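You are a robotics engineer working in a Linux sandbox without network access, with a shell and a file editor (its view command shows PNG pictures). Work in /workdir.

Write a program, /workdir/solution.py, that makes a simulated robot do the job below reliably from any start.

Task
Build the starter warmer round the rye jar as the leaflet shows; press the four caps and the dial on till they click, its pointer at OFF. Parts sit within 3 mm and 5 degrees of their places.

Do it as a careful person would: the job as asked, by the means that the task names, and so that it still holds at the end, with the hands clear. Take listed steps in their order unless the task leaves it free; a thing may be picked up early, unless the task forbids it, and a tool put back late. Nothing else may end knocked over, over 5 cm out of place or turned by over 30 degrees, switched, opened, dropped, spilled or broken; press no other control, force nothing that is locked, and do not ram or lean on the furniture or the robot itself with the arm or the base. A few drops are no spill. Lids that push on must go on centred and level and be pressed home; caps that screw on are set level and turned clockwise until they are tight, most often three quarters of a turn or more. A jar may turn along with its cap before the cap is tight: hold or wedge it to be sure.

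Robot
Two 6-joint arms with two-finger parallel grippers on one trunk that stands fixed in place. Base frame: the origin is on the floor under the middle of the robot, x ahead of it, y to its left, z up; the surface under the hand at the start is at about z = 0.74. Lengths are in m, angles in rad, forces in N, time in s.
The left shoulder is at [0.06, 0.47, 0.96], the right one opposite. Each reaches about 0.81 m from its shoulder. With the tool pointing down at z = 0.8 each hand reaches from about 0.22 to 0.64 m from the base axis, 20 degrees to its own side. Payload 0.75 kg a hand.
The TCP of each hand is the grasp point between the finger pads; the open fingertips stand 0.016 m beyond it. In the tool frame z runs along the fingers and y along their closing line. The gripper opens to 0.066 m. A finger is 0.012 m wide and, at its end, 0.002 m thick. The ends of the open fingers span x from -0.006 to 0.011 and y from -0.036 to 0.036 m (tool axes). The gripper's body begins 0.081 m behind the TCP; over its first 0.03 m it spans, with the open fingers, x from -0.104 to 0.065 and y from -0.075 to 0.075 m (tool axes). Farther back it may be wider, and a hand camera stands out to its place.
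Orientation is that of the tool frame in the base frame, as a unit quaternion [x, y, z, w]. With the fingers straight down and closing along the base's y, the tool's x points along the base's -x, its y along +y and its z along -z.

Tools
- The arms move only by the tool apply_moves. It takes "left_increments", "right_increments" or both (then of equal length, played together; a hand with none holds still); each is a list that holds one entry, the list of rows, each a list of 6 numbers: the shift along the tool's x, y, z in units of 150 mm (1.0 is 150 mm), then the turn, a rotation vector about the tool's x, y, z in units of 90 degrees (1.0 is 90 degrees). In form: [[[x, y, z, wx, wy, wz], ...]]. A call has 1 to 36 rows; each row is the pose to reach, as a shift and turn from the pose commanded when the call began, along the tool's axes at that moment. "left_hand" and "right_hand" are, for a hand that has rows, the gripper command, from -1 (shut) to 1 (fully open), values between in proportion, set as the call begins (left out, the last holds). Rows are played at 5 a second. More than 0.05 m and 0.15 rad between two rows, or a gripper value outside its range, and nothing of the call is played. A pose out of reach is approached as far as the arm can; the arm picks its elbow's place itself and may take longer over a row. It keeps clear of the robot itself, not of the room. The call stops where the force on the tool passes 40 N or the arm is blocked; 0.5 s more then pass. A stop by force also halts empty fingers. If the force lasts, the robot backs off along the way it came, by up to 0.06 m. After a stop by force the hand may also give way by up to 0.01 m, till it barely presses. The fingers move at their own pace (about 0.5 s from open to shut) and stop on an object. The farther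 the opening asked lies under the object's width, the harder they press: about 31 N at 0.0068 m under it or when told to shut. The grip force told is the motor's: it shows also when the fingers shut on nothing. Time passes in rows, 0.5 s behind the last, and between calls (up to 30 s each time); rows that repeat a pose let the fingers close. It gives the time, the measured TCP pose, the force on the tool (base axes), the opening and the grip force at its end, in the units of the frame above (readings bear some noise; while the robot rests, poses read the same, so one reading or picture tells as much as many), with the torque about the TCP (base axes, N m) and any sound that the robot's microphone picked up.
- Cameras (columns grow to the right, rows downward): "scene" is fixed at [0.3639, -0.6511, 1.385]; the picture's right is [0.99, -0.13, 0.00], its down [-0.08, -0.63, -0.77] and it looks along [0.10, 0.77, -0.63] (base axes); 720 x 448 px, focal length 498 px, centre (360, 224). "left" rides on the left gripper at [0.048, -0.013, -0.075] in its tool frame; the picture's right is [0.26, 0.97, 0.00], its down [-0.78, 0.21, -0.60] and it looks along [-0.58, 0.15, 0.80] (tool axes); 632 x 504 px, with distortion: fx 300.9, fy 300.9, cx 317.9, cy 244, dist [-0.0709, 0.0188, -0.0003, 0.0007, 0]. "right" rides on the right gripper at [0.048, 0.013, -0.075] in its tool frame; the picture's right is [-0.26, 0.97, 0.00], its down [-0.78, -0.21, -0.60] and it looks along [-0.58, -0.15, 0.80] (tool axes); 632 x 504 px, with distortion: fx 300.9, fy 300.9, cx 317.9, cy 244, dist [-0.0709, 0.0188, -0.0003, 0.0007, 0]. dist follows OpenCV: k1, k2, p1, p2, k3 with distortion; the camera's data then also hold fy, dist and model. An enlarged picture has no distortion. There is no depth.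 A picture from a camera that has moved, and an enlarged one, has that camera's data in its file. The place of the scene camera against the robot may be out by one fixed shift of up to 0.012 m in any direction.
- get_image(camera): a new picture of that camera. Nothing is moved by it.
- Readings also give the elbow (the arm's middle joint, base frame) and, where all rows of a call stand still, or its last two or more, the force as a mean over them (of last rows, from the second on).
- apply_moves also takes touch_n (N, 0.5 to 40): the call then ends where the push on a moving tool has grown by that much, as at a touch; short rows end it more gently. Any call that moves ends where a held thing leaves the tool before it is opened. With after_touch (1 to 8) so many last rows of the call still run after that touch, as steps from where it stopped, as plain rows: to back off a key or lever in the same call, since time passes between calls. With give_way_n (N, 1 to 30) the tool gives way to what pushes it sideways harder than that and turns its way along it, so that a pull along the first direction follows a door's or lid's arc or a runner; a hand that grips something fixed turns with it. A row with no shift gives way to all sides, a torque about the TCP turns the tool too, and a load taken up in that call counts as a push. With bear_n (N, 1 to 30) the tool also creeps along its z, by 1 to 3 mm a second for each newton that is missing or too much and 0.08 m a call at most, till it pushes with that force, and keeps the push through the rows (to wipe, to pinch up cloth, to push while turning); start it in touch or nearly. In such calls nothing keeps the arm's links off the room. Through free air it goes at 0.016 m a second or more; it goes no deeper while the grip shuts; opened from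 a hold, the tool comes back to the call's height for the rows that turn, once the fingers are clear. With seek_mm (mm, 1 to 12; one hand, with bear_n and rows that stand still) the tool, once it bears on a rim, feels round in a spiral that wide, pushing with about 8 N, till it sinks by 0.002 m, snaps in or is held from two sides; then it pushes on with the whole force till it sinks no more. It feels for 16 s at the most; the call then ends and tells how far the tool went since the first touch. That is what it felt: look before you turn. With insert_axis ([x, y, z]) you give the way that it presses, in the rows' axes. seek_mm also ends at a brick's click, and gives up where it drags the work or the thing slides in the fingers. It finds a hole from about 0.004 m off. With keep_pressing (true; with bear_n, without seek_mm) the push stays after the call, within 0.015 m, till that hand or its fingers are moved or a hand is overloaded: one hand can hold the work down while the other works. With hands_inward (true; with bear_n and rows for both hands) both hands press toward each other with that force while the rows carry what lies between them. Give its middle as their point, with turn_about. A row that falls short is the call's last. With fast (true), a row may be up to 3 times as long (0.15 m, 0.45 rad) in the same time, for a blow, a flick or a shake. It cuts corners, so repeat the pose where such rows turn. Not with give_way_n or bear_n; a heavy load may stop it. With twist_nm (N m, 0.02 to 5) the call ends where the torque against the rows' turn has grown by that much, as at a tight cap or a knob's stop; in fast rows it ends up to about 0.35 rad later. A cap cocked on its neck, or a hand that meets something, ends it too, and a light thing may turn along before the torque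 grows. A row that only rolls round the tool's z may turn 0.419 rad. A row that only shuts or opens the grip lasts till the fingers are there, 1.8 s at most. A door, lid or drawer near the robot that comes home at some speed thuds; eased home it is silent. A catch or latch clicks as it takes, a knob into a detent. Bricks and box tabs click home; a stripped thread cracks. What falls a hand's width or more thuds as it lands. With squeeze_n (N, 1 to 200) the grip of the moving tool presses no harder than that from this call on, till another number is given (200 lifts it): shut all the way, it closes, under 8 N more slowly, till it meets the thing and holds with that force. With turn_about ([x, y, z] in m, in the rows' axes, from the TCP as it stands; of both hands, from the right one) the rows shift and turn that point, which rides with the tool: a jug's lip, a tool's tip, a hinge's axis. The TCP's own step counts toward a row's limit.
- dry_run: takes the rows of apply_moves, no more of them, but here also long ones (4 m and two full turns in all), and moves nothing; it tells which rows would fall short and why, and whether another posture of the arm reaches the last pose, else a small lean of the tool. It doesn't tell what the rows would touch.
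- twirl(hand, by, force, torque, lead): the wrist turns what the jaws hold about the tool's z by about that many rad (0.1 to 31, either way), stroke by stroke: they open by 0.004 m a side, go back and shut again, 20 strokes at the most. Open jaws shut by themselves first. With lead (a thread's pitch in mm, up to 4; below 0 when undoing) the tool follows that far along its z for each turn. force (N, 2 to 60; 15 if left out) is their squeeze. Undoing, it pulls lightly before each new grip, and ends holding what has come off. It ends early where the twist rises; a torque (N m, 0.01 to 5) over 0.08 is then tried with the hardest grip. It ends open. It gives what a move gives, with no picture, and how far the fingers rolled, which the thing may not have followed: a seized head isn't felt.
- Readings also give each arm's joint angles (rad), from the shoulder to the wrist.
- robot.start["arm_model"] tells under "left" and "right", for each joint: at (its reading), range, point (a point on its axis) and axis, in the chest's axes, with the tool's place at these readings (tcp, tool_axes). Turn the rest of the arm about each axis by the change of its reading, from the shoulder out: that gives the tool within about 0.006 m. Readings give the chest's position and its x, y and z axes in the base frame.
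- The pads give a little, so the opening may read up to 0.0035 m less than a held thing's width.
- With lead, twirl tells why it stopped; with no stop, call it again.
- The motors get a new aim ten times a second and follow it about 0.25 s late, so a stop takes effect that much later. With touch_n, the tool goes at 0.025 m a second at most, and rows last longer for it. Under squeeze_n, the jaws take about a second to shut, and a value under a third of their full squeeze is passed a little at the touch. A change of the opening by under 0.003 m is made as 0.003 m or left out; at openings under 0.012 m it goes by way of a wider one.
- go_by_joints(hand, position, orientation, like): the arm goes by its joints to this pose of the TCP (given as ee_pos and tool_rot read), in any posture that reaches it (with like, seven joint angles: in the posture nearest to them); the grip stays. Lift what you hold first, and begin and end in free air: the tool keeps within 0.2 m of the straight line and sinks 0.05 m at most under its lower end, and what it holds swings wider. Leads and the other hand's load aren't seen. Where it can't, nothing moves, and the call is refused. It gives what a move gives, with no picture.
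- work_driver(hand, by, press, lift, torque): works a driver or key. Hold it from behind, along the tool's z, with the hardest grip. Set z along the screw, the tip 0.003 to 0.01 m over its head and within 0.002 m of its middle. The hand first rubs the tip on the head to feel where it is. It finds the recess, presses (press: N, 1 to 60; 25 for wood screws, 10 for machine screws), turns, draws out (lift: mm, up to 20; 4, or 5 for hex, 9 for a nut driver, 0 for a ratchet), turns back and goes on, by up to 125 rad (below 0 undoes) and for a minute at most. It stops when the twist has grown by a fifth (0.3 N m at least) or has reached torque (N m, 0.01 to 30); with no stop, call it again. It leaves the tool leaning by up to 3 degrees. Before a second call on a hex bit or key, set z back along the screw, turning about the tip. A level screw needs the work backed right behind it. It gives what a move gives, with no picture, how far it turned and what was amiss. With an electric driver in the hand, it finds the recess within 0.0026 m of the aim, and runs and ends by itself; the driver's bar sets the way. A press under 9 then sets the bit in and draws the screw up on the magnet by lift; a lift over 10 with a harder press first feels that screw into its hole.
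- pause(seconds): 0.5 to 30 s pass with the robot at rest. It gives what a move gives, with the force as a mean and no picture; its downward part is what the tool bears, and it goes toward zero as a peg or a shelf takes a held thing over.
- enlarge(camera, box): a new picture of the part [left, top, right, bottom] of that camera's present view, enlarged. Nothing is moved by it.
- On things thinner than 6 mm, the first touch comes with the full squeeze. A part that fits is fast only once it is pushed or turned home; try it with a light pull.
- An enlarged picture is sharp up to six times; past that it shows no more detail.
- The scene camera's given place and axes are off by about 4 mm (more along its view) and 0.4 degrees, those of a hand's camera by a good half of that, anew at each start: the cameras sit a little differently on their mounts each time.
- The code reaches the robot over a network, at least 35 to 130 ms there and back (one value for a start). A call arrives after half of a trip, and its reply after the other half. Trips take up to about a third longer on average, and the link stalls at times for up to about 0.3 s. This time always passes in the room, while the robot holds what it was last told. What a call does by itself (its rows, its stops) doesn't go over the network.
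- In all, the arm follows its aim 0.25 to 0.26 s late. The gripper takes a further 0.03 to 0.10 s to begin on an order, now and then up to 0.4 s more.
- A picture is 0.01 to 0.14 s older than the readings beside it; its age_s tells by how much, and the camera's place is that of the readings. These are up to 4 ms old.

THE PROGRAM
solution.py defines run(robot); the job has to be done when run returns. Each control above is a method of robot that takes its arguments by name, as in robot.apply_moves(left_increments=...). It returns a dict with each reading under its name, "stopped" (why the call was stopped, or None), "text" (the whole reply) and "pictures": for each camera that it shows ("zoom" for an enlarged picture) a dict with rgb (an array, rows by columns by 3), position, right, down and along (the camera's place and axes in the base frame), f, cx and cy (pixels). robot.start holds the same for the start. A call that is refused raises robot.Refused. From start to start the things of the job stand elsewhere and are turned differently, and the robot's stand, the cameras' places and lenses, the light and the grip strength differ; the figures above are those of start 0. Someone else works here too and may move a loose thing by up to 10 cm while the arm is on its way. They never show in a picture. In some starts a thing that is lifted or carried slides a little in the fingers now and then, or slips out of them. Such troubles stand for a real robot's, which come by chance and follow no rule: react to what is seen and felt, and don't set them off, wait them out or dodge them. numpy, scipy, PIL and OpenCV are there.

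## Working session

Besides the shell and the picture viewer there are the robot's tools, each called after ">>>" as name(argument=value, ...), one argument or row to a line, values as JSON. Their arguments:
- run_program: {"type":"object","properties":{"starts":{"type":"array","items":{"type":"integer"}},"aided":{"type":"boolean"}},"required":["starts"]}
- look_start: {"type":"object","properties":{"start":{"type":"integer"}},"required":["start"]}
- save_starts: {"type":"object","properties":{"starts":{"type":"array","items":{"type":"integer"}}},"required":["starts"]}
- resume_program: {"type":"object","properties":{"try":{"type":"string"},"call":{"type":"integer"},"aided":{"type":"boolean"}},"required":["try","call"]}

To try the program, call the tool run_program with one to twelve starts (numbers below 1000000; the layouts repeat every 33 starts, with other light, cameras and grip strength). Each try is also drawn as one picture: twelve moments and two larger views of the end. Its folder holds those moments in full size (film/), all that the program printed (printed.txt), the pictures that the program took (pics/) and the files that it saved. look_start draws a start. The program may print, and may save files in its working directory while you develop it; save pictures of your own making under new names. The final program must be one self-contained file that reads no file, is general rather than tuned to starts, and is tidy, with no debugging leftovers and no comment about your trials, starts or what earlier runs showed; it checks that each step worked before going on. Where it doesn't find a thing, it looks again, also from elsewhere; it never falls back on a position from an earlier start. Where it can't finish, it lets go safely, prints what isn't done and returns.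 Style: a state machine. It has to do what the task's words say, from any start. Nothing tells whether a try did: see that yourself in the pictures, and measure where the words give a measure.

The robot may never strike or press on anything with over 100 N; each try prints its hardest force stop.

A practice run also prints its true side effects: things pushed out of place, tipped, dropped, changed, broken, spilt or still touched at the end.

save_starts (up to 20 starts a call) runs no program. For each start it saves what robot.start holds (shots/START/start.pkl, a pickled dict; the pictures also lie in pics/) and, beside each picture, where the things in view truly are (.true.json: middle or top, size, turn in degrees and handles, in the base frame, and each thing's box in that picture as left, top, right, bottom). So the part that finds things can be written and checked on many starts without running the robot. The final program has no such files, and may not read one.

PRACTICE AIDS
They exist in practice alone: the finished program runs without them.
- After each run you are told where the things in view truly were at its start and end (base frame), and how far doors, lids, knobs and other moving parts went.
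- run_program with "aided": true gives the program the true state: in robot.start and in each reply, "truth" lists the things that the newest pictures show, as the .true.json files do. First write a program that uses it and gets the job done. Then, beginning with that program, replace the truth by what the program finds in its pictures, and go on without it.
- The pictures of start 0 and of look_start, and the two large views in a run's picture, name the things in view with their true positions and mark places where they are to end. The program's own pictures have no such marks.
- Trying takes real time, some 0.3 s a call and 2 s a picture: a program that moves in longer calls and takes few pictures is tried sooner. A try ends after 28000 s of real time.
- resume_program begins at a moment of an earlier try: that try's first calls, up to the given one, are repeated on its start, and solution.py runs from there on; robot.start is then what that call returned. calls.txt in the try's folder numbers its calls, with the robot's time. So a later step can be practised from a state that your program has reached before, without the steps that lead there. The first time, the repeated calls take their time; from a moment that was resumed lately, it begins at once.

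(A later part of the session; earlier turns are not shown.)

>>> run_program(
  starts=[19,36,38,39,40,41,43,44,45,46,47,48],
)

```text
start 19: the program ran to its end; ended at 1295 s after 1101 calls; force stops 0; side effects: none; picture: runs/032_start19/film.png
truly, at the start (base frame, m): warmer base middle [0.409, 0.075, 0.762], turned 90.0 degrees; heat plate middle [0.298, 0.312, 0.746], turned 0.0 degrees; rye starter jar middle [0.598, -0.282, 0.778], turned -31.0 degrees; corner post middle [0.37, 0.323, 0.813], turned -81.0 degrees; warmer pane middle [0.438, 0.218, 0.794], turned -91.0 degrees; corner post middle [0.419, 0.331, 0.813], turned -81.0 degrees; warmer pane middle [0.483, 0.217, 0.794], turned -91.0 degrees; corner post middle [0.469, 0.339, 0.813], turned -81.0 degrees; warmer pane middle [0.528, 0.217, 0.794], turned -91.0 degrees; corner post middle [0.518, 0.346, 0.813], turned -81.0 degrees; warmer pane middle [0.573, 0.216, 0.794], turned -91.0 degrees; top frame middle [0.454, -0.151, 0.744], turned -94.0 degrees; warmer lid middle [0.622, -0.076, 0.755], turned 177.0 degrees; post cap middle [0.459, -0.021, 0.746], turned 73.0 degrees; post cap middle [0.418, -0.056, 0.746], turned 89.0 degrees; post cap middle [0.297, -0.156, 0.746], turned 20.0 degrees
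truly, at the end (base frame, m): warmer base middle [0.386, 0.055, 0.762], turned 90.0 degrees; heat plate middle [0.358, 0.055, 0.779], turned -2.0 degrees; rye starter jar middle [0.357, 0.055, 0.823], turned 14.0 degrees; corner post middle [0.308, 0.106, 0.818], turned 180.0 degrees; warmer pane middle [0.357, 0.006, 0.821], turned 180.0 degrees; corner post middle [0.408, 0.105, 0.818], turned 180.0 degrees; warmer pane middle [0.408, 0.056, 0.821], turned -90.0 degrees; corner post middle [0.307, 0.006, 0.818], turned 180.0 degrees; warmer pane middle [0.307, 0.056, 0.821], turned -90.0 degrees; corner post middle [0.407, 0.005, 0.818], turned 180.0 degrees; warmer pane middle [0.358, 0.105, 0.821], turned 180.0 degrees; top frame middle [0.358, 0.056, 0.873], turned -90.0 degrees; warmer lid middle [0.357, 0.057, 0.886], turned 179.0 degrees; post cap middle [0.407, 0.005, 0.884], turned 72.0 degrees; post cap middle [0.308, 0.106, 0.884], turned 71.0 degrees; post cap middle [0.307, 0.006, 0.884], turned 64.0 degrees
@150 Setback: the dial is not where it was.
@1101 The warmer is built.

start 36: the program ran to its end; ended at 1382 s after 1259 calls; force stops 0; side effects: none; picture: runs/032_start36/film.png
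truly, at the start (base frame, m): warmer base middle [0.496, 0.053, 0.762], turned -88.0 degrees; heat plate middle [0.343, 0.099, 0.746], turned -85.0 degrees; rye starter jar middle [0.549, -0.214, 0.778], turned 86.0 degrees; corner post middle [0.325, 0.324, 0.813], turned -86.0 degrees; warmer pane middle [0.467, 0.225, 0.794], turned -101.0 degrees; corner post middle [0.375, 0.327, 0.813], turned -86.0 degrees; warmer pane middle [0.511, 0.216, 0.794], turned -101.0 degrees; corner post middle [0.425, 0.33, 0.813], turned -86.0 degrees; warmer pane middle [0.555, 0.208, 0.794], turned -101.0 degrees; corner post middle [0.475, 0.333, 0.813], turned -86.0 degrees; warmer pane middle [0.599, 0.199, 0.794], turned -101.0 degrees; top frame middle [0.444, -0.101, 0.744], turned -92.0 degrees; warmer lid middle [0.682, -0.264, 0.755], turned 147.0 degrees; post cap middle [0.301, 0.009, 0.746], turned -75.0 degrees; post cap middle [0.291, -0.047, 0.746], turned 113.0 degrees; post cap middle [0.294, -0.103, 0.746], turned 129.0 degrees
truly, at the end (base frame, m): warmer base middle [0.357, 0.043, 0.762], turned 0.0 degrees; rye starter jar middle [0.357, 0.071, 0.823], turned 117.0 degrees; corner post middle [0.307, 0.121, 0.818], turned -180.0 degrees; warmer pane middle [0.356, 0.021, 0.821], turned 180.0 degrees; corner post middle [0.407, 0.121, 0.818], turned -180.0 degrees; warmer pane middle [0.407, 0.071, 0.821], turned -90.0 degrees; corner post middle [0.307, 0.021, 0.818], turned -180.0 degrees; warmer pane middle [0.306, 0.071, 0.821], turned -90.0 degrees; corner post middle [0.407, 0.021, 0.818], turned -180.0 degrees; warmer pane middle [0.356, 0.121, 0.821], turned -180.0 degrees; top frame middle [0.357, 0.071, 0.873], turned 90.0 degrees;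 warmer lid middle [0.357, 0.071, 0.886], turned 180.0 degrees; post cap middle [0.407, 0.121, 0.884], turned -74.0 degrees; post cap middle [0.407, 0.021, 0.884], turned -141.0 degrees; post cap middle [0.307, 0.121, 0.884], turned 16.0 degrees; starter tin middle [0.362, -0.38, 0.749], turned -90.0 degrees
@1259 The warmer is built.

start 38: the program ran to its end; ended at 1509 s after 1286 calls; force stops 0; side effects: none; picture: runs/032_start38/film.png
truly, at the start (base frame, m): warmer base middle [0.553, 0.032, 0.762], turned -95.0 degrees; heat plate middle [0.355, 0.027, 0.746], turned -158.0 degrees; rye starter jar middle [0.668, -0.113, 0.778], turned 150.0 degrees; corner post middle [0.507, 0.306, 0.813], turned -87.0 degrees; warmer pane middle [0.501, 0.189, 0.794], turned -88.0 degrees; corner post middle [0.557, 0.309, 0.813], turned -87.0 degrees; warmer pane middle [0.546, 0.191, 0.794], turned -88.0 degrees; corner post middle [0.607, 0.312, 0.813], turned -87.0 degrees; warmer pane middle [0.591, 0.193, 0.794], turned -88.0 degrees; corner post middle [0.656, 0.314, 0.813], turned -87.0 degrees; warmer pane middle [0.636, 0.195, 0.794], turned -88.0 degrees; top frame middle [0.537, -0.196, 0.744], turned -111.0 degrees; warmer lid middle [0.679, -0.217, 0.755], turned 7.0 degrees; post cap middle [0.416, -0.051, 0.746], turned -162.0 degrees; post cap middle [0.34, -0.096, 0.746], turned -99.0 degrees; post cap middle [0.352, -0.164, 0.746], turned -148.0 degrees
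truly, at the end (base frame, m): warmer base middle [0.383, 0.043, 0.762], turned 8.0 degrees; heat plate middle [0.38, 0.072, 0.779], turned 179.0 degrees; rye starter jar middle [0.38, 0.072, 0.823], turned -143.0 degrees; corner post middle [0.422, 0.128, 0.818], turned -172.0 degrees; warmer pane middle [0.386, 0.022, 0.821], turned -172.0 degrees; corner post middle [0.336, 0.015, 0.818], turned -172.0 degrees; warmer pane middle [0.429, 0.079, 0.821], turned -82.0 degrees; corner post middle [0.435, 0.029, 0.818], turned -172.0 degrees; warmer pane middle [0.33, 0.065, 0.821], turned -82.0 degrees; corner post middle [0.323, 0.114, 0.818], turned -172.0 degrees; warmer pane middle [0.373, 0.121, 0.821], turned -172.0 degrees; top frame middle [0.379, 0.072, 0.873], turned -172.0 degrees; warmer lid middle [0.379, 0.073, 0.886], turned 8.0 degrees; post cap middle [0.422, 0.128, 0.884], turned 113.0 degrees; post cap middle [0.323, 0.114, 0.884], turned -123.0 degrees; post cap middle [0.435, 0.029, 0.884], turned -132.0 degrees
@1286 The warmer is built.

start 39: the program ran to its end; ended at 1546 s after 1382 calls; force stops 0; side effects: none; picture: runs/032_start39/film.png
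truly, at the start (base frame, m): warmer base middle [0.486, 0.114, 0.762], turned -104.0 degrees; heat plate middle [0.314, 0.09, 0.746], turned -112.0 degrees; rye starter jar middle [0.583, -0.056, 0.778], turned 173.0 degrees; corner post middle [0.521, 0.394, 0.813], turned -82.0 degrees; warmer pane middle [0.475, 0.283, 0.794], turned -87.0 degrees; corner post middle [0.57, 0.401, 0.813], turned -82.0 degrees; warmer pane middle [0.52, 0.285, 0.794], turned -87.0 degrees; corner post middle [0.62, 0.407, 0.813], turned -82.0 degrees; warmer pane middle [0.565, 0.288, 0.794], turned -87.0 degrees; corner post middle [0.67, 0.414, 0.813], turned -82.0 degrees; warmer pane middle [0.61, 0.291, 0.794], turned -87.0 degrees; top frame middle [0.429, -0.077, 0.744], turned -126.0 degrees; warmer lid middle [0.676, -0.203, 0.755], turned -95.0 degrees; post cap middle [0.312, -0.029, 0.746], turned -96.0 degrees; post cap middle [0.276, -0.077, 0.746], turned -131.0 degrees; post cap middle [0.277, -0.019, 0.746], turned -90.0 degrees
truly, at the end (base frame, m): warmer base middle [0.341, 0.083, 0.762], turned -179.0 degrees; rye starter jar middle [0.34, 0.053, 0.823], turned -155.0 degrees; corner post middle [0.39, 0.106, 0.818], turned -179.0 degrees; warmer pane middle [0.343, 0.005, 0.821], turned -179.0 degrees; corner post middle [0.293, 0.003, 0.818], turned -179.0 degrees; warmer pane middle [0.392, 0.056, 0.821], turned -88.0 degrees; corner post middle [0.393, 0.006, 0.818], turned -178.0 degrees; warmer pane middle [0.291, 0.054, 0.821], turned -89.0 degrees; corner post middle [0.29, 0.104, 0.818], turned -179.0 degrees; top frame middle [0.341, 0.055, 0.874], turned -179.0 degrees; warmer lid middle [0.34, 0.056, 0.886], turned -89.0 degrees; post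 cap middle [0.29, 0.104, 0.884], turned 174.0 degrees; post cap middle [0.293, 0.003, 0.884], turned -71.0 degrees; post cap middle [0.39, 0.106, 0.884], turned 32.0 degrees; post cap middle [0.393, 0.006, 0.884], turned 33.0 degrees; green mailer left front ear middle [0.32, -0.496, 0.741], turned to -0.0 degrees (shut 90.0, open 0.0)
truly, parts that move: green mailer left front ear turns from 90 (shut) to 0 (open) degrees: -0 at the start, -0 to -0 on the way, -0 at the end
@624 Setback: the post does not sit right.
@1048 Setback: the base is not where it was.
@1088 Setback: the base is not in sight.
@1382 The warmer is built.

start 40: the program ran to its end; ended at 1941 s after 1792 calls; force stops 0; side effects: none; picture: runs/032_start40/film.png
truly, at the start (base frame, m): warmer base middle [0.447, 0.054, 0.762], turned -88.0 degrees; heat plate middle [0.335, 0.209, 0.746], turned -38.0 degrees; rye starter jar middle [0.649, 0.09, 0.778], turned -85.0 degrees; corner post middle [0.48, 0.346, 0.813], turned -84.0 degrees; warmer pane middle [0.454, 0.23, 0.794], turned -90.0 degrees; corner post middle [0.529, 0.352, 0.813], turned -84.0 degrees; warmer pane middle [0.499, 0.23, 0.794], turned -90.0 degrees; corner post middle [0.579, 0.358, 0.813], turned -84.0 degrees; warmer pane middle [0.544, 0.23, 0.794], turned -90.0 degrees; corner post middle [0.629, 0.363, 0.813], turned -84.0 degrees; warmer pane middle [0.589, 0.229, 0.794], turned -90.0 degrees; top frame middle [0.442, -0.115, 0.744], turned -90.0 degrees; warmer lid middle [0.638, -0.094, 0.755], turned -2.0 degrees; post cap middle [0.31, 0.051, 0.746], turned -66.0 degrees; post cap middle [0.28, -0.076, 0.746], turned -10.0 degrees; post cap middle [0.302, -0.178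, 0.746], turned -79.0 degrees
truly, at the end (base frame, m): warmer base middle [0.37, 0.087, 0.762], turned -92.0 degrees; corner post middle [0.451, 0.135, 0.818], turned -92.0 degrees; corner post middle [0.35, 0.138, 0.818], turned -92.0 degrees; warmer pane middle [0.4, 0.137, 0.821], turned 178.0 degrees; top frame middle [0.399, 0.086, 0.873], turned 178.0 degrees; warmer lid middle [0.399, 0.086, 0.886], turned 179.0 degrees; post cap middle [0.451, 0.135, 0.884], turned -52.0 degrees; post cap middle [0.447, 0.034, 0.884], turned 94.0 degrees; post cap middle [0.35, 0.138, 0.884], turned 9.0 degrees; post cap middle [0.347, 0.038, 0.884], turned -118.0 degrees; heat dial middle [0.305, 0.055, 0.781], turned -93.0 degrees; starter tin middle [0.362, -0.38, 0.749], turned -90.0 degrees; green mailer left inner wall middle [0.402, -0.473, 0.741], turned to 0.0 degrees (shut 90.0, open 0.0); green mailer left wall top middle [0.402, -0.505, 0.741], turned to 0.0 degrees (shut 90.0, open 0.0); green mailer left front ear middle [0.32, -0.546, 0.741], turned to -0.0 degrees (shut 90.0, open 0.0); green mailer left outer wall middle [0.402, -0.537, 0.741], turned to -0.0 degrees (shut 90.0, open 0.0)
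truly, parts that move: green mailer left inner wall turns from 90 (shut) to 0 (open) degrees: 0 at the start, 0 to 0 on the way, 0 at the end; green mailer left wall top turns from 90 (shut) to 0 (open) degrees: 0 at the start, 0 to 0 on the way, 0 at the end; green mailer left front ear turns from 90 (shut) to 0 (open) degrees: -0 at the start, -0 to -0 on the way, -0 at the end; green mailer left outer wall turns from 90 (shut) to 0 (open) degrees: -0 at the start, -0 to -0 on the way, -0 at the end
@258 Setback: the base is not where it was.
@282 Setback: the base is not where it was.
@565 Setback: the jar does not sit right.
@1127    [1127 1275.3s] heard: thud | stopped in row 11 (right hand): the held thing left the tool; the commanded pose is now the measur
@1127 Setback: the right arm was stopped: stopped in row 11 (right hand): the held thing left the tool; the commanded pose is now the me
@1435 Setback: the cap does not go into its place.
@1792 The warmer is built.

start 41: the program ran to its end; ended at 1968 s after 1937 calls; force stops 0; side effects: sw cap1 is still touched; picture: runs/032_start41/film.png
truly, at the start (base frame, m): warmer base middle [0.429, 0.088, 0.762], turned -87.0 degrees; heat plate middle [0.28, 0.219, 0.746], turned -24.0 degrees; rye starter jar middle [0.585, -0.025, 0.778], turned -37.0 degrees; corner post middle [0.39, 0.343, 0.813], turned -91.0 degrees; warmer pane middle [0.411, 0.236, 0.794], turned -90.0 degrees; corner post middle [0.44, 0.342, 0.813], turned -91.0 degrees; warmer pane middle [0.456, 0.236, 0.794], turned -90.0 degrees; corner post middle [0.49, 0.341, 0.813], turned -91.0 degrees; warmer pane middle [0.501, 0.236, 0.794], turned -90.0 degrees; corner post middle [0.54, 0.34, 0.813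], turned -91.0 degrees; warmer pane middle [0.546, 0.236, 0.794], turned -90.0 degrees; top frame middle [0.426, -0.28, 0.744], turned -100.0 degrees; warmer lid middle [0.425, -0.08, 0.755], turned -125.0 degrees; post cap middle [0.282, -0.01, 0.746], turned -113.0 degrees; post cap middle [0.268, 0.071, 0.746], turned 70.0 degrees; post cap middle [0.274, -0.151, 0.746], turned -55.0 degrees
truly, at the end (base frame, m): warmer base middle [0.332, 0.098, 0.762], turned -147.0 degrees; heat plate middle [0.347, 0.074, 0.779], turned -49.0 degrees; rye starter jar middle [0.347, 0.074, 0.823], turned -21.0 degrees; corner post middle [0.278, 0.089, 0.818], turned -57.0 degrees; warmer pane middle [0.375, 0.033, 0.821], turned -147.0 degrees; corner post middle [0.362, 0.143, 0.818], turned -147.0 degrees; warmer pane middle [0.389, 0.101, 0.821], turned -57.0 degrees; corner post middle [0.332, 0.005, 0.818], turned -147.0 degrees; warmer pane middle [0.305, 0.047, 0.821], turned -58.0 degrees; corner post middle [0.416, 0.059, 0.818], turned -148.0 degrees; warmer pane middle [0.321, 0.117, 0.821], turned 33.0 degrees; top frame middle [0.347, 0.074, 0.874], turned -147.0 degrees; warmer lid middle [0.486, -0.139, 0.755], turned -140.0 degrees; post cap middle [0.416, 0.059, 0.884], turned -158.0 degrees; post cap middle [0.277, 0.087, 0.897], turned 67.0 degrees; post cap middle [0.332, 0.005, 0.884], turned 83.0 degrees
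@163 Setback: the right arm was stopped: stopped in row 25 (right hand): the held thing left the tool; the commanded pose is now the me
@1043 Setback: the cap does not sit right.
@1305 Setback: the cap does not go into its place.
@1469 Setback: the cap does not go into its place.
@1634 Setback: the cap does not go into its place.
@1795 Setback: the cap does not go into its place.
@1937 Setback: the cap does not go into its place.

start 43: the program ran to its end; ended at 1430 s after 1331 calls; force stops 0; side effects: none; picture: runs/032_start43/film.png
truly, at the start (base frame, m): warmer base middle [0.44, 0.172, 0.762], turned -87.0 degrees; heat plate middle [0.272, 0.265, 0.746], turned -17.0 degrees; rye starter jar middle [0.594, 0.056, 0.778], turned 177.0 degrees; corner post middle [0.418, 0.459, 0.813], turned -88.0 degrees; warmer pane middle [0.512, 0.335, 0.794], turned -97.0 degrees; corner post middle [0.468, 0.461, 0.813], turned -88.0 degrees; warmer pane middle [0.556, 0.329, 0.794], turned -97.0 degrees; corner post middle [0.518, 0.462, 0.813], turned -88.0 degrees; warmer pane middle [0.601, 0.324, 0.794], turned -97.0 degrees; corner post middle [0.568, 0.464, 0.813], turned -88.0 degrees; warmer pane middle [0.646, 0.318, 0.794], turned -97.0 degrees; top frame middle [0.441, -0.029, 0.744], turned 2.0 degrees; warmer lid middle [0.555, -0.166, 0.755], turned 20.0 degrees; post cap middle [0.306, 0.113, 0.746], turned -34.0 degrees; post cap middle [0.331, 0.015, 0.746], turned 39.0 degrees; post cap middle [0.379, 0.067, 0.746], turned -4.0 degrees
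truly, at the end (base frame, m): warmer base middle [0.351, 0.096, 0.762], turned -176.0 degrees; heat plate middle [0.353, 0.067, 0.779], turned -72.0 degrees; rye starter jar middle [0.352, 0.068, 0.823], turned -174.0 degrees; corner post middle [0.299, 0.114, 0.818], turned -176.0 degrees; warmer pane middle [0.356, 0.018, 0.821], turned -176.0 degrees; corner post middle [0.399, 0.121, 0.818], turned -176.0 degrees; warmer pane middle [0.402, 0.071, 0.821], turned -86.0 degrees; corner post middle [0.306, 0.014, 0.818], turned -176.0 degrees; warmer pane middle [0.303, 0.064, 0.821], turned -86.0 degrees; warmer pane middle [0.35, 0.118, 0.821], turned -176.0 degrees; top frame middle [0.352, 0.068, 0.873], turned 94.0 degrees; warmer lid middle [0.353, 0.068, 0.886], turned 93.0 degrees; post cap middle [0.406, 0.021, 0.884], turned -121.0 degrees; post cap middle [0.306, 0.014, 0.884], turned 44.0 degrees; post cap middle [0.399, 0.121, 0.884], turned 32.0 degrees; post cap middle [0.299, 0.114, 0.884], turned -167.0 degrees
@269 Setback: the base is not where it was.
@536 Setback: the jar does not sit right.
@1331 The warmer is built.

start 44: the program ran to its end; ended at 1375 s after 1164 calls; force stops 0; side effects: none; picture: runs/032_start44/film.png
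truly, at the start (base frame, m): warmer base middle [0.483, 0.085, 0.762], turned -91.0 degrees; heat plate middle [0.324, 0.134, 0.746], turned -165.0 degrees; rye starter jar middle [0.623, -0.093, 0.778], turned 65.0 degrees; corner post middle [0.421, 0.336, 0.813], turned -90.0 degrees; warmer pane middle [0.416, 0.239, 0.794], turned -94.0 degrees; corner post middle [0.471, 0.336, 0.813], turned -90.0 degrees; warmer pane middle [0.461, 0.236, 0.794], turned -94.0 degrees; corner post middle [0.521, 0.336, 0.813], turned -90.0 degrees; warmer pane middle [0.506, 0.233, 0.794], turned -94.0 degrees; corner post middle [0.571, 0.336, 0.813], turned -90.0 degrees; warmer pane middle [0.551, 0.231, 0.794], turned -94.0 degrees; top frame middle [0.455, -0.088, 0.744], turned -162.0 degrees; warmer lid middle [0.55, -0.285, 0.755], turned 165.0 degrees; post cap middle [0.409, -0.209, 0.746], turned -130.0 degrees; post cap middle [0.323, -0.1, 0.746], turned -98.0 degrees; post cap middle [0.357, -0.214, 0.746], turned -147.0 degrees
truly, at the end (base frame, m): warmer base middle [0.334, 0.03, 0.762], turned 7.0 degrees; heat plate middle [0.331, 0.058, 0.779], turned 172.0 degrees; rye starter jar middle [0.331, 0.059, 0.823], turned 85.0 degrees; corner post middle [0.276, 0.103, 0.818], turned -174.0 degrees; warmer pane middle [0.337, 0.009, 0.821], turned -173.0 degrees; corner post middle [0.375, 0.114, 0.818], turned -173.0 degrees; warmer pane middle [0.381, 0.065, 0.821], turned -83.0 degrees; corner post middle [0.287, 0.003, 0.818], turned -173.0 degrees; warmer pane middle [0.281, 0.054, 0.821], turned -84.0 degrees; corner post middle [0.387, 0.015, 0.818], turned -174.0 degrees; warmer pane middle [0.325, 0.108, 0.821], turned -174.0 degrees;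 top frame middle [0.342, 0.062, 0.889], turned -174.0 degrees; warmer lid middle [0.55, -0.285, 0.755], turned 165.0 degrees; post cap middle [0.409, -0.209, 0.746], turned -130.0 degrees; post cap middle [0.323, -0.1, 0.746], turned -98.0 degrees; post cap middle [0.357, -0.214, 0.746], turned -147.0 degrees
@108 Setback: the heat plate is not where it was.
@1058 Setback: the top frame does not sit right.
@1061 Setback: the top frame is not where it was.
@1086 Setback: the top frame is nowhere to be seen.
@1112 Setback: the top frame is nowhere to be seen.
@1138 Setback: the top frame is nowhere to be seen.
@1164 Setback: the top frame is nowhere to be seen.

start 45: the program ran to its end; ended at 1419 s after 1246 calls; force stops 0; side effects: none; picture: runs/032_start45/film.png
truly, at the start (base frame, m): warmer base middle [0.473, 0.025, 0.762], turned -90.0 degrees; heat plate middle [0.306, 0.017, 0.746], turned 97.0 degrees; rye starter jar middle [0.643, 0.034, 0.778], turned 157.0 degrees; corner post middle [0.467, 0.292, 0.813], turned -89.0 degrees; warmer pane middle [0.506, 0.177, 0.794], turned -84.0 degrees; corner post middle [0.517, 0.293, 0.813], turned -89.0 degrees; warmer pane middle [0.55, 0.182, 0.794], turned -84.0 degrees; corner post middle [0.567, 0.293, 0.813], turned -89.0 degrees; warmer pane middle [0.595, 0.187, 0.794], turned -84.0 degrees; corner post middle [0.617, 0.294, 0.813], turned -89.0 degrees; warmer pane middle [0.64, 0.192, 0.794], turned -84.0 degrees; top frame middle [0.492, -0.189, 0.744], turned -18.0 degrees; warmer lid middle [0.598, -0.34, 0.755], turned 127.0 degrees; post cap middle [0.32, -0.047, 0.746], turned 147.0 degrees; post cap middle [0.307, -0.105, 0.746], turned 120.0 degrees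; post cap middle [0.386, -0.108, 0.746], turned -153.0 degrees
truly, at the end (base frame, m): warmer base middle [0.342, 0.029, 0.762], turned 6.0 degrees; rye starter jar middle [0.338, 0.059, 0.823], turned -178.0 degrees; corner post middle [0.383, 0.113, 0.818], turned -174.0 degrees; warmer pane middle [0.344, 0.008, 0.821], turned -174.0 degrees; corner post middle [0.294, 0.003, 0.818], turned -174.0 degrees; warmer pane middle [0.389, 0.063, 0.821], turned -84.0 degrees; corner post middle [0.394, 0.013, 0.818], turned -174.0 degrees; warmer pane middle [0.289, 0.053, 0.821], turned 96.0 degrees; corner post middle [0.284, 0.102, 0.818], turned -174.0 degrees; warmer pane middle [0.333, 0.108, 0.821], turned -174.0 degrees; top frame middle [0.339, 0.058, 0.873], turned -84.0 degrees; warmer lid middle [0.338, 0.058, 0.886], turned -174.0 degrees; post cap middle [0.284, 0.102, 0.884], turned 96.0 degrees; post cap middle [0.383, 0.113, 0.884], turned 141.0 degrees; post cap middle [0.294, 0.003, 0.884], turned -147.0 degrees; post cap middle [0.394, 0.013, 0.884], turned 80.0 degrees
@1052 Setback: the cap is not where it was.
@1246 The warmer is built.

start 46: the program ran to its end; ended at 1316 s after 1141 calls; force stops 0; side effects: none; picture: runs/032_start46/film.png
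truly, at the start (base frame, m): warmer base middle [0.604, 0.133, 0.762], turned 173.0 degrees; heat plate middle [0.313, 0.252, 0.746], turned -42.0 degrees; rye starter jar middle [0.418, -0.203, 0.778], turned 12.0 degrees; corner post middle [0.512, 0.428, 0.813], turned -83.0 degrees; warmer pane middle [0.483, 0.329, 0.794], turned -96.0 degrees; corner post middle [0.562, 0.434, 0.813], turned -83.0 degrees; warmer pane middle [0.528, 0.324, 0.794], turned -96.0 degrees; corner post middle [0.611, 0.441, 0.813], turned -83.0 degrees; warmer pane middle [0.573, 0.318, 0.794], turned -96.0 degrees; corner post middle [0.661, 0.447, 0.813], turned -83.0 degrees; warmer pane middle [0.618, 0.313, 0.794], turned -96.0 degrees; top frame middle [0.407, 0.046, 0.744], turned -85.0 degrees; warmer lid middle [0.563, -0.211, 0.755], turned 129.0 degrees; post cap middle [0.277, 0.161, 0.746], turned 176.0 degrees; post cap middle [0.29, 0.054, 0.746], turned 6.0 degrees; post cap middle [0.32, -0.062, 0.746], turned -164.0 degrees
truly, at the end (base frame, m): warmer base middle [0.356, 0.086, 0.762], turned 168.0 degrees; heat plate middle [0.35, 0.058, 0.779], turned -55.0 degrees; rye starter jar middle [0.35, 0.058, 0.823], turned 0.0 degrees; corner post middle [0.291, 0.02, 0.818], turned 168.0 degrees; warmer pane middle [0.437, 0.338, 0.76], turned 171.0 degrees; corner post middle [0.41, 0.097, 0.818], turned -102.0 degrees; warmer pane middle [0.529, 0.324, 0.794], turned -96.0 degrees; corner post middle [0.388, -0.001, 0.818], turned -102.0 degrees; warmer pane middle [0.573, 0.318, 0.794], turned -96.0 degrees; corner post middle [0.312, 0.118, 0.818], turned -102.0 degrees; warmer pane middle [0.618, 0.313, 0.794], turned -96.0 degrees; top frame middle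 [0.358, 0.417, 0.744], turned -39.0 degrees; post cap middle [0.503, 0.211, 0.746], turned 87.0 degrees; post cap middle [0.391, 0.273, 0.746], turned 6.0 degrees; post cap middle [0.32, -0.062, 0.746], turned -164.0 degrees; post cap middle [0.399, -0.111, 0.746], turned -68.0 degrees
@762 Setback: the pane does not go into its place.
@990 Setback: the pane does not go into its place.
@1037 Setback: the pane is not between the fingers.
@1062 Setback: the pane is not between the fingers.
@1089 Setback: the pane is not between the fingers.
@1115 Setback: the pane is not between the fingers.
@1141 Setback: the pane is not between the fingers.

start 47: the program ran to its end; ended at 1404 s after 1206 calls; force stops 0; side effects: none; picture: runs/032_start47/film.png
truly, at the start (base frame, m): warmer base middle [0.446, 0.015, 0.762], turned -97.0 degrees; heat plate middle [0.346, 0.231, 0.746], turned -102.0 degrees; rye starter jar middle [0.604, 0.002, 0.778], turned 85.0 degrees; corner post middle [0.367, 0.319, 0.813], turned -90.0 degrees; warmer pane middle [0.435, 0.186, 0.794], turned -88.0 degrees; corner post middle [0.417, 0.319, 0.813], turned -90.0 degrees; warmer pane middle [0.48, 0.187, 0.794], turned -88.0 degrees; corner post middle [0.467, 0.319, 0.813], turned -90.0 degrees; warmer pane middle [0.525, 0.189, 0.794], turned -88.0 degrees; corner post middle [0.517, 0.319, 0.813], turned -90.0 degrees; warmer pane middle [0.57, 0.191, 0.794], turned -88.0 degrees; top frame middle [0.385, -0.205, 0.744], turned -85.0 degrees; warmer lid middle [0.576, -0.164, 0.755], turned -168.0 degrees; post cap middle [0.246, -0.104, 0.746], turned 172.0 degrees; post cap middle [0.306, -0.056, 0.746], turned 26.0 degrees; post cap middle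 [0.378, -0.3, 0.746], turned -68.0 degrees
truly, at the end (base frame, m): warmer base middle [0.332, 0.013, 0.762], turned -26.0 degrees; heat plate middle [0.345, 0.038, 0.779], turned -38.0 degrees; rye starter jar middle [0.343, 0.039, 0.823], turned -32.0 degrees; corner post middle [0.321, 0.105, 0.818], turned -116.0 degrees; warmer pane middle [0.39, 0.017, 0.821], turned 64.0 degrees; corner post middle [0.278, 0.015, 0.818], turned -116.0 degrees; warmer pane middle [0.322, -0.006, 0.821], turned -26.0 degrees; corner post middle [0.411, 0.062, 0.818], turned -116.0 degrees; warmer pane middle [0.366, 0.084, 0.821], turned -26.0 degrees; warmer pane middle [0.3, 0.061, 0.821], turned 64.0 degrees; top frame middle [0.344, 0.039, 0.873], turned -116.0 degrees; warmer lid middle [0.345, 0.039, 0.886], turned -116.0 degrees; post cap middle [0.321, 0.105, 0.884], turned 101.0 degrees; post cap middle [0.411, 0.062, 0.884], turned -90.0 degrees; post cap middle [0.367, -0.029, 0.884], turned -46.0 degrees; post cap middle [0.278, 0.015, 0.884], turned 4.0 degrees
@259 Setback: the dial does not sit right.
@1206 The warmer is built.

start 48: the program ran to its end; ended at 1442 s after 1272 calls; force stops 0; side effects: none; picture: runs/032_start48/film.png
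truly, at the start (base frame, m): warmer base middle [0.456, 0.122, 0.762], turned -86.0 degrees; heat plate middle [0.329, 0.353, 0.746], turned 89.0 degrees; rye starter jar middle [0.387, -0.237, 0.778], turned -172.0 degrees; corner post middle [0.41, 0.392, 0.813], turned -86.0 degrees; warmer pane middle [0.465, 0.289, 0.794], turned -91.0 degrees; corner post middle [0.46, 0.396, 0.813], turned -86.0 degrees; warmer pane middle [0.51, 0.288, 0.794], turned -91.0 degrees; corner post middle [0.51, 0.4, 0.813], turned -86.0 degrees; warmer pane middle [0.555, 0.287, 0.794], turned -91.0 degrees; corner post middle [0.56, 0.404, 0.813], turned -86.0 degrees; warmer pane middle [0.6, 0.286, 0.794], turned -91.0 degrees; top frame middle [0.491, -0.07, 0.744], turned -124.0 degrees; warmer lid middle [0.662, -0.193, 0.755], turned 21.0 degrees; post cap middle [0.361, -0.024, 0.746], turned 74.0 degrees; post cap middle [0.323, -0.02, 0.746], turned -20.0 degrees; post cap middle [0.317, -0.063, 0.746], turned -39.0 degrees
truly, at the end (base frame, m): warmer base middle [0.344, 0.035, 0.762], turned 5.0 degrees; heat plate middle [0.342, 0.063, 0.779], turned 139.0 degrees; rye starter jar middle [0.342, 0.065, 0.823], turned -92.0 degrees; corner post middle [0.288, 0.109, 0.818], turned -175.0 degrees; warmer pane middle [0.345, 0.014, 0.821], turned -175.0 degrees; corner post middle [0.387, 0.117, 0.818], turned -175.0 degrees; warmer pane middle [0.391, 0.068, 0.821], turned -85.0 degrees; corner post middle [0.296, 0.009, 0.818], turned -175.0 degrees; warmer pane middle [0.292, 0.059, 0.821], turned -85.0 degrees; corner post middle [0.396, 0.018, 0.818], turned -175.0 degrees; warmer pane middle [0.337, 0.113, 0.821], turned -175.0 degrees; top frame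 middle [0.342, 0.064, 0.873], turned -175.0 degrees; warmer lid middle [0.343, 0.064, 0.886], turned 95.0 degrees; post cap middle [0.288, 0.109, 0.884], turned -162.0 degrees; post cap middle [0.387, 0.117, 0.884], turned 46.0 degrees; post cap middle [0.296, 0.009, 0.884], turned -34.0 degrees
@63 Setback: the top frame is not where it was.
@1272 The warmer is built.
```

```bash
cd /workdir && wc -l src/*.py
```

```text
   202 src/a_head.py
   274 src/b_arm.py
   308 src/c_view.py
   339 src/d_parts.py
   292 src/e_bench.py
   305 src/f_plan.py
   220 src/g_hands.py
   241 src/h_job.py
  2181 total
```

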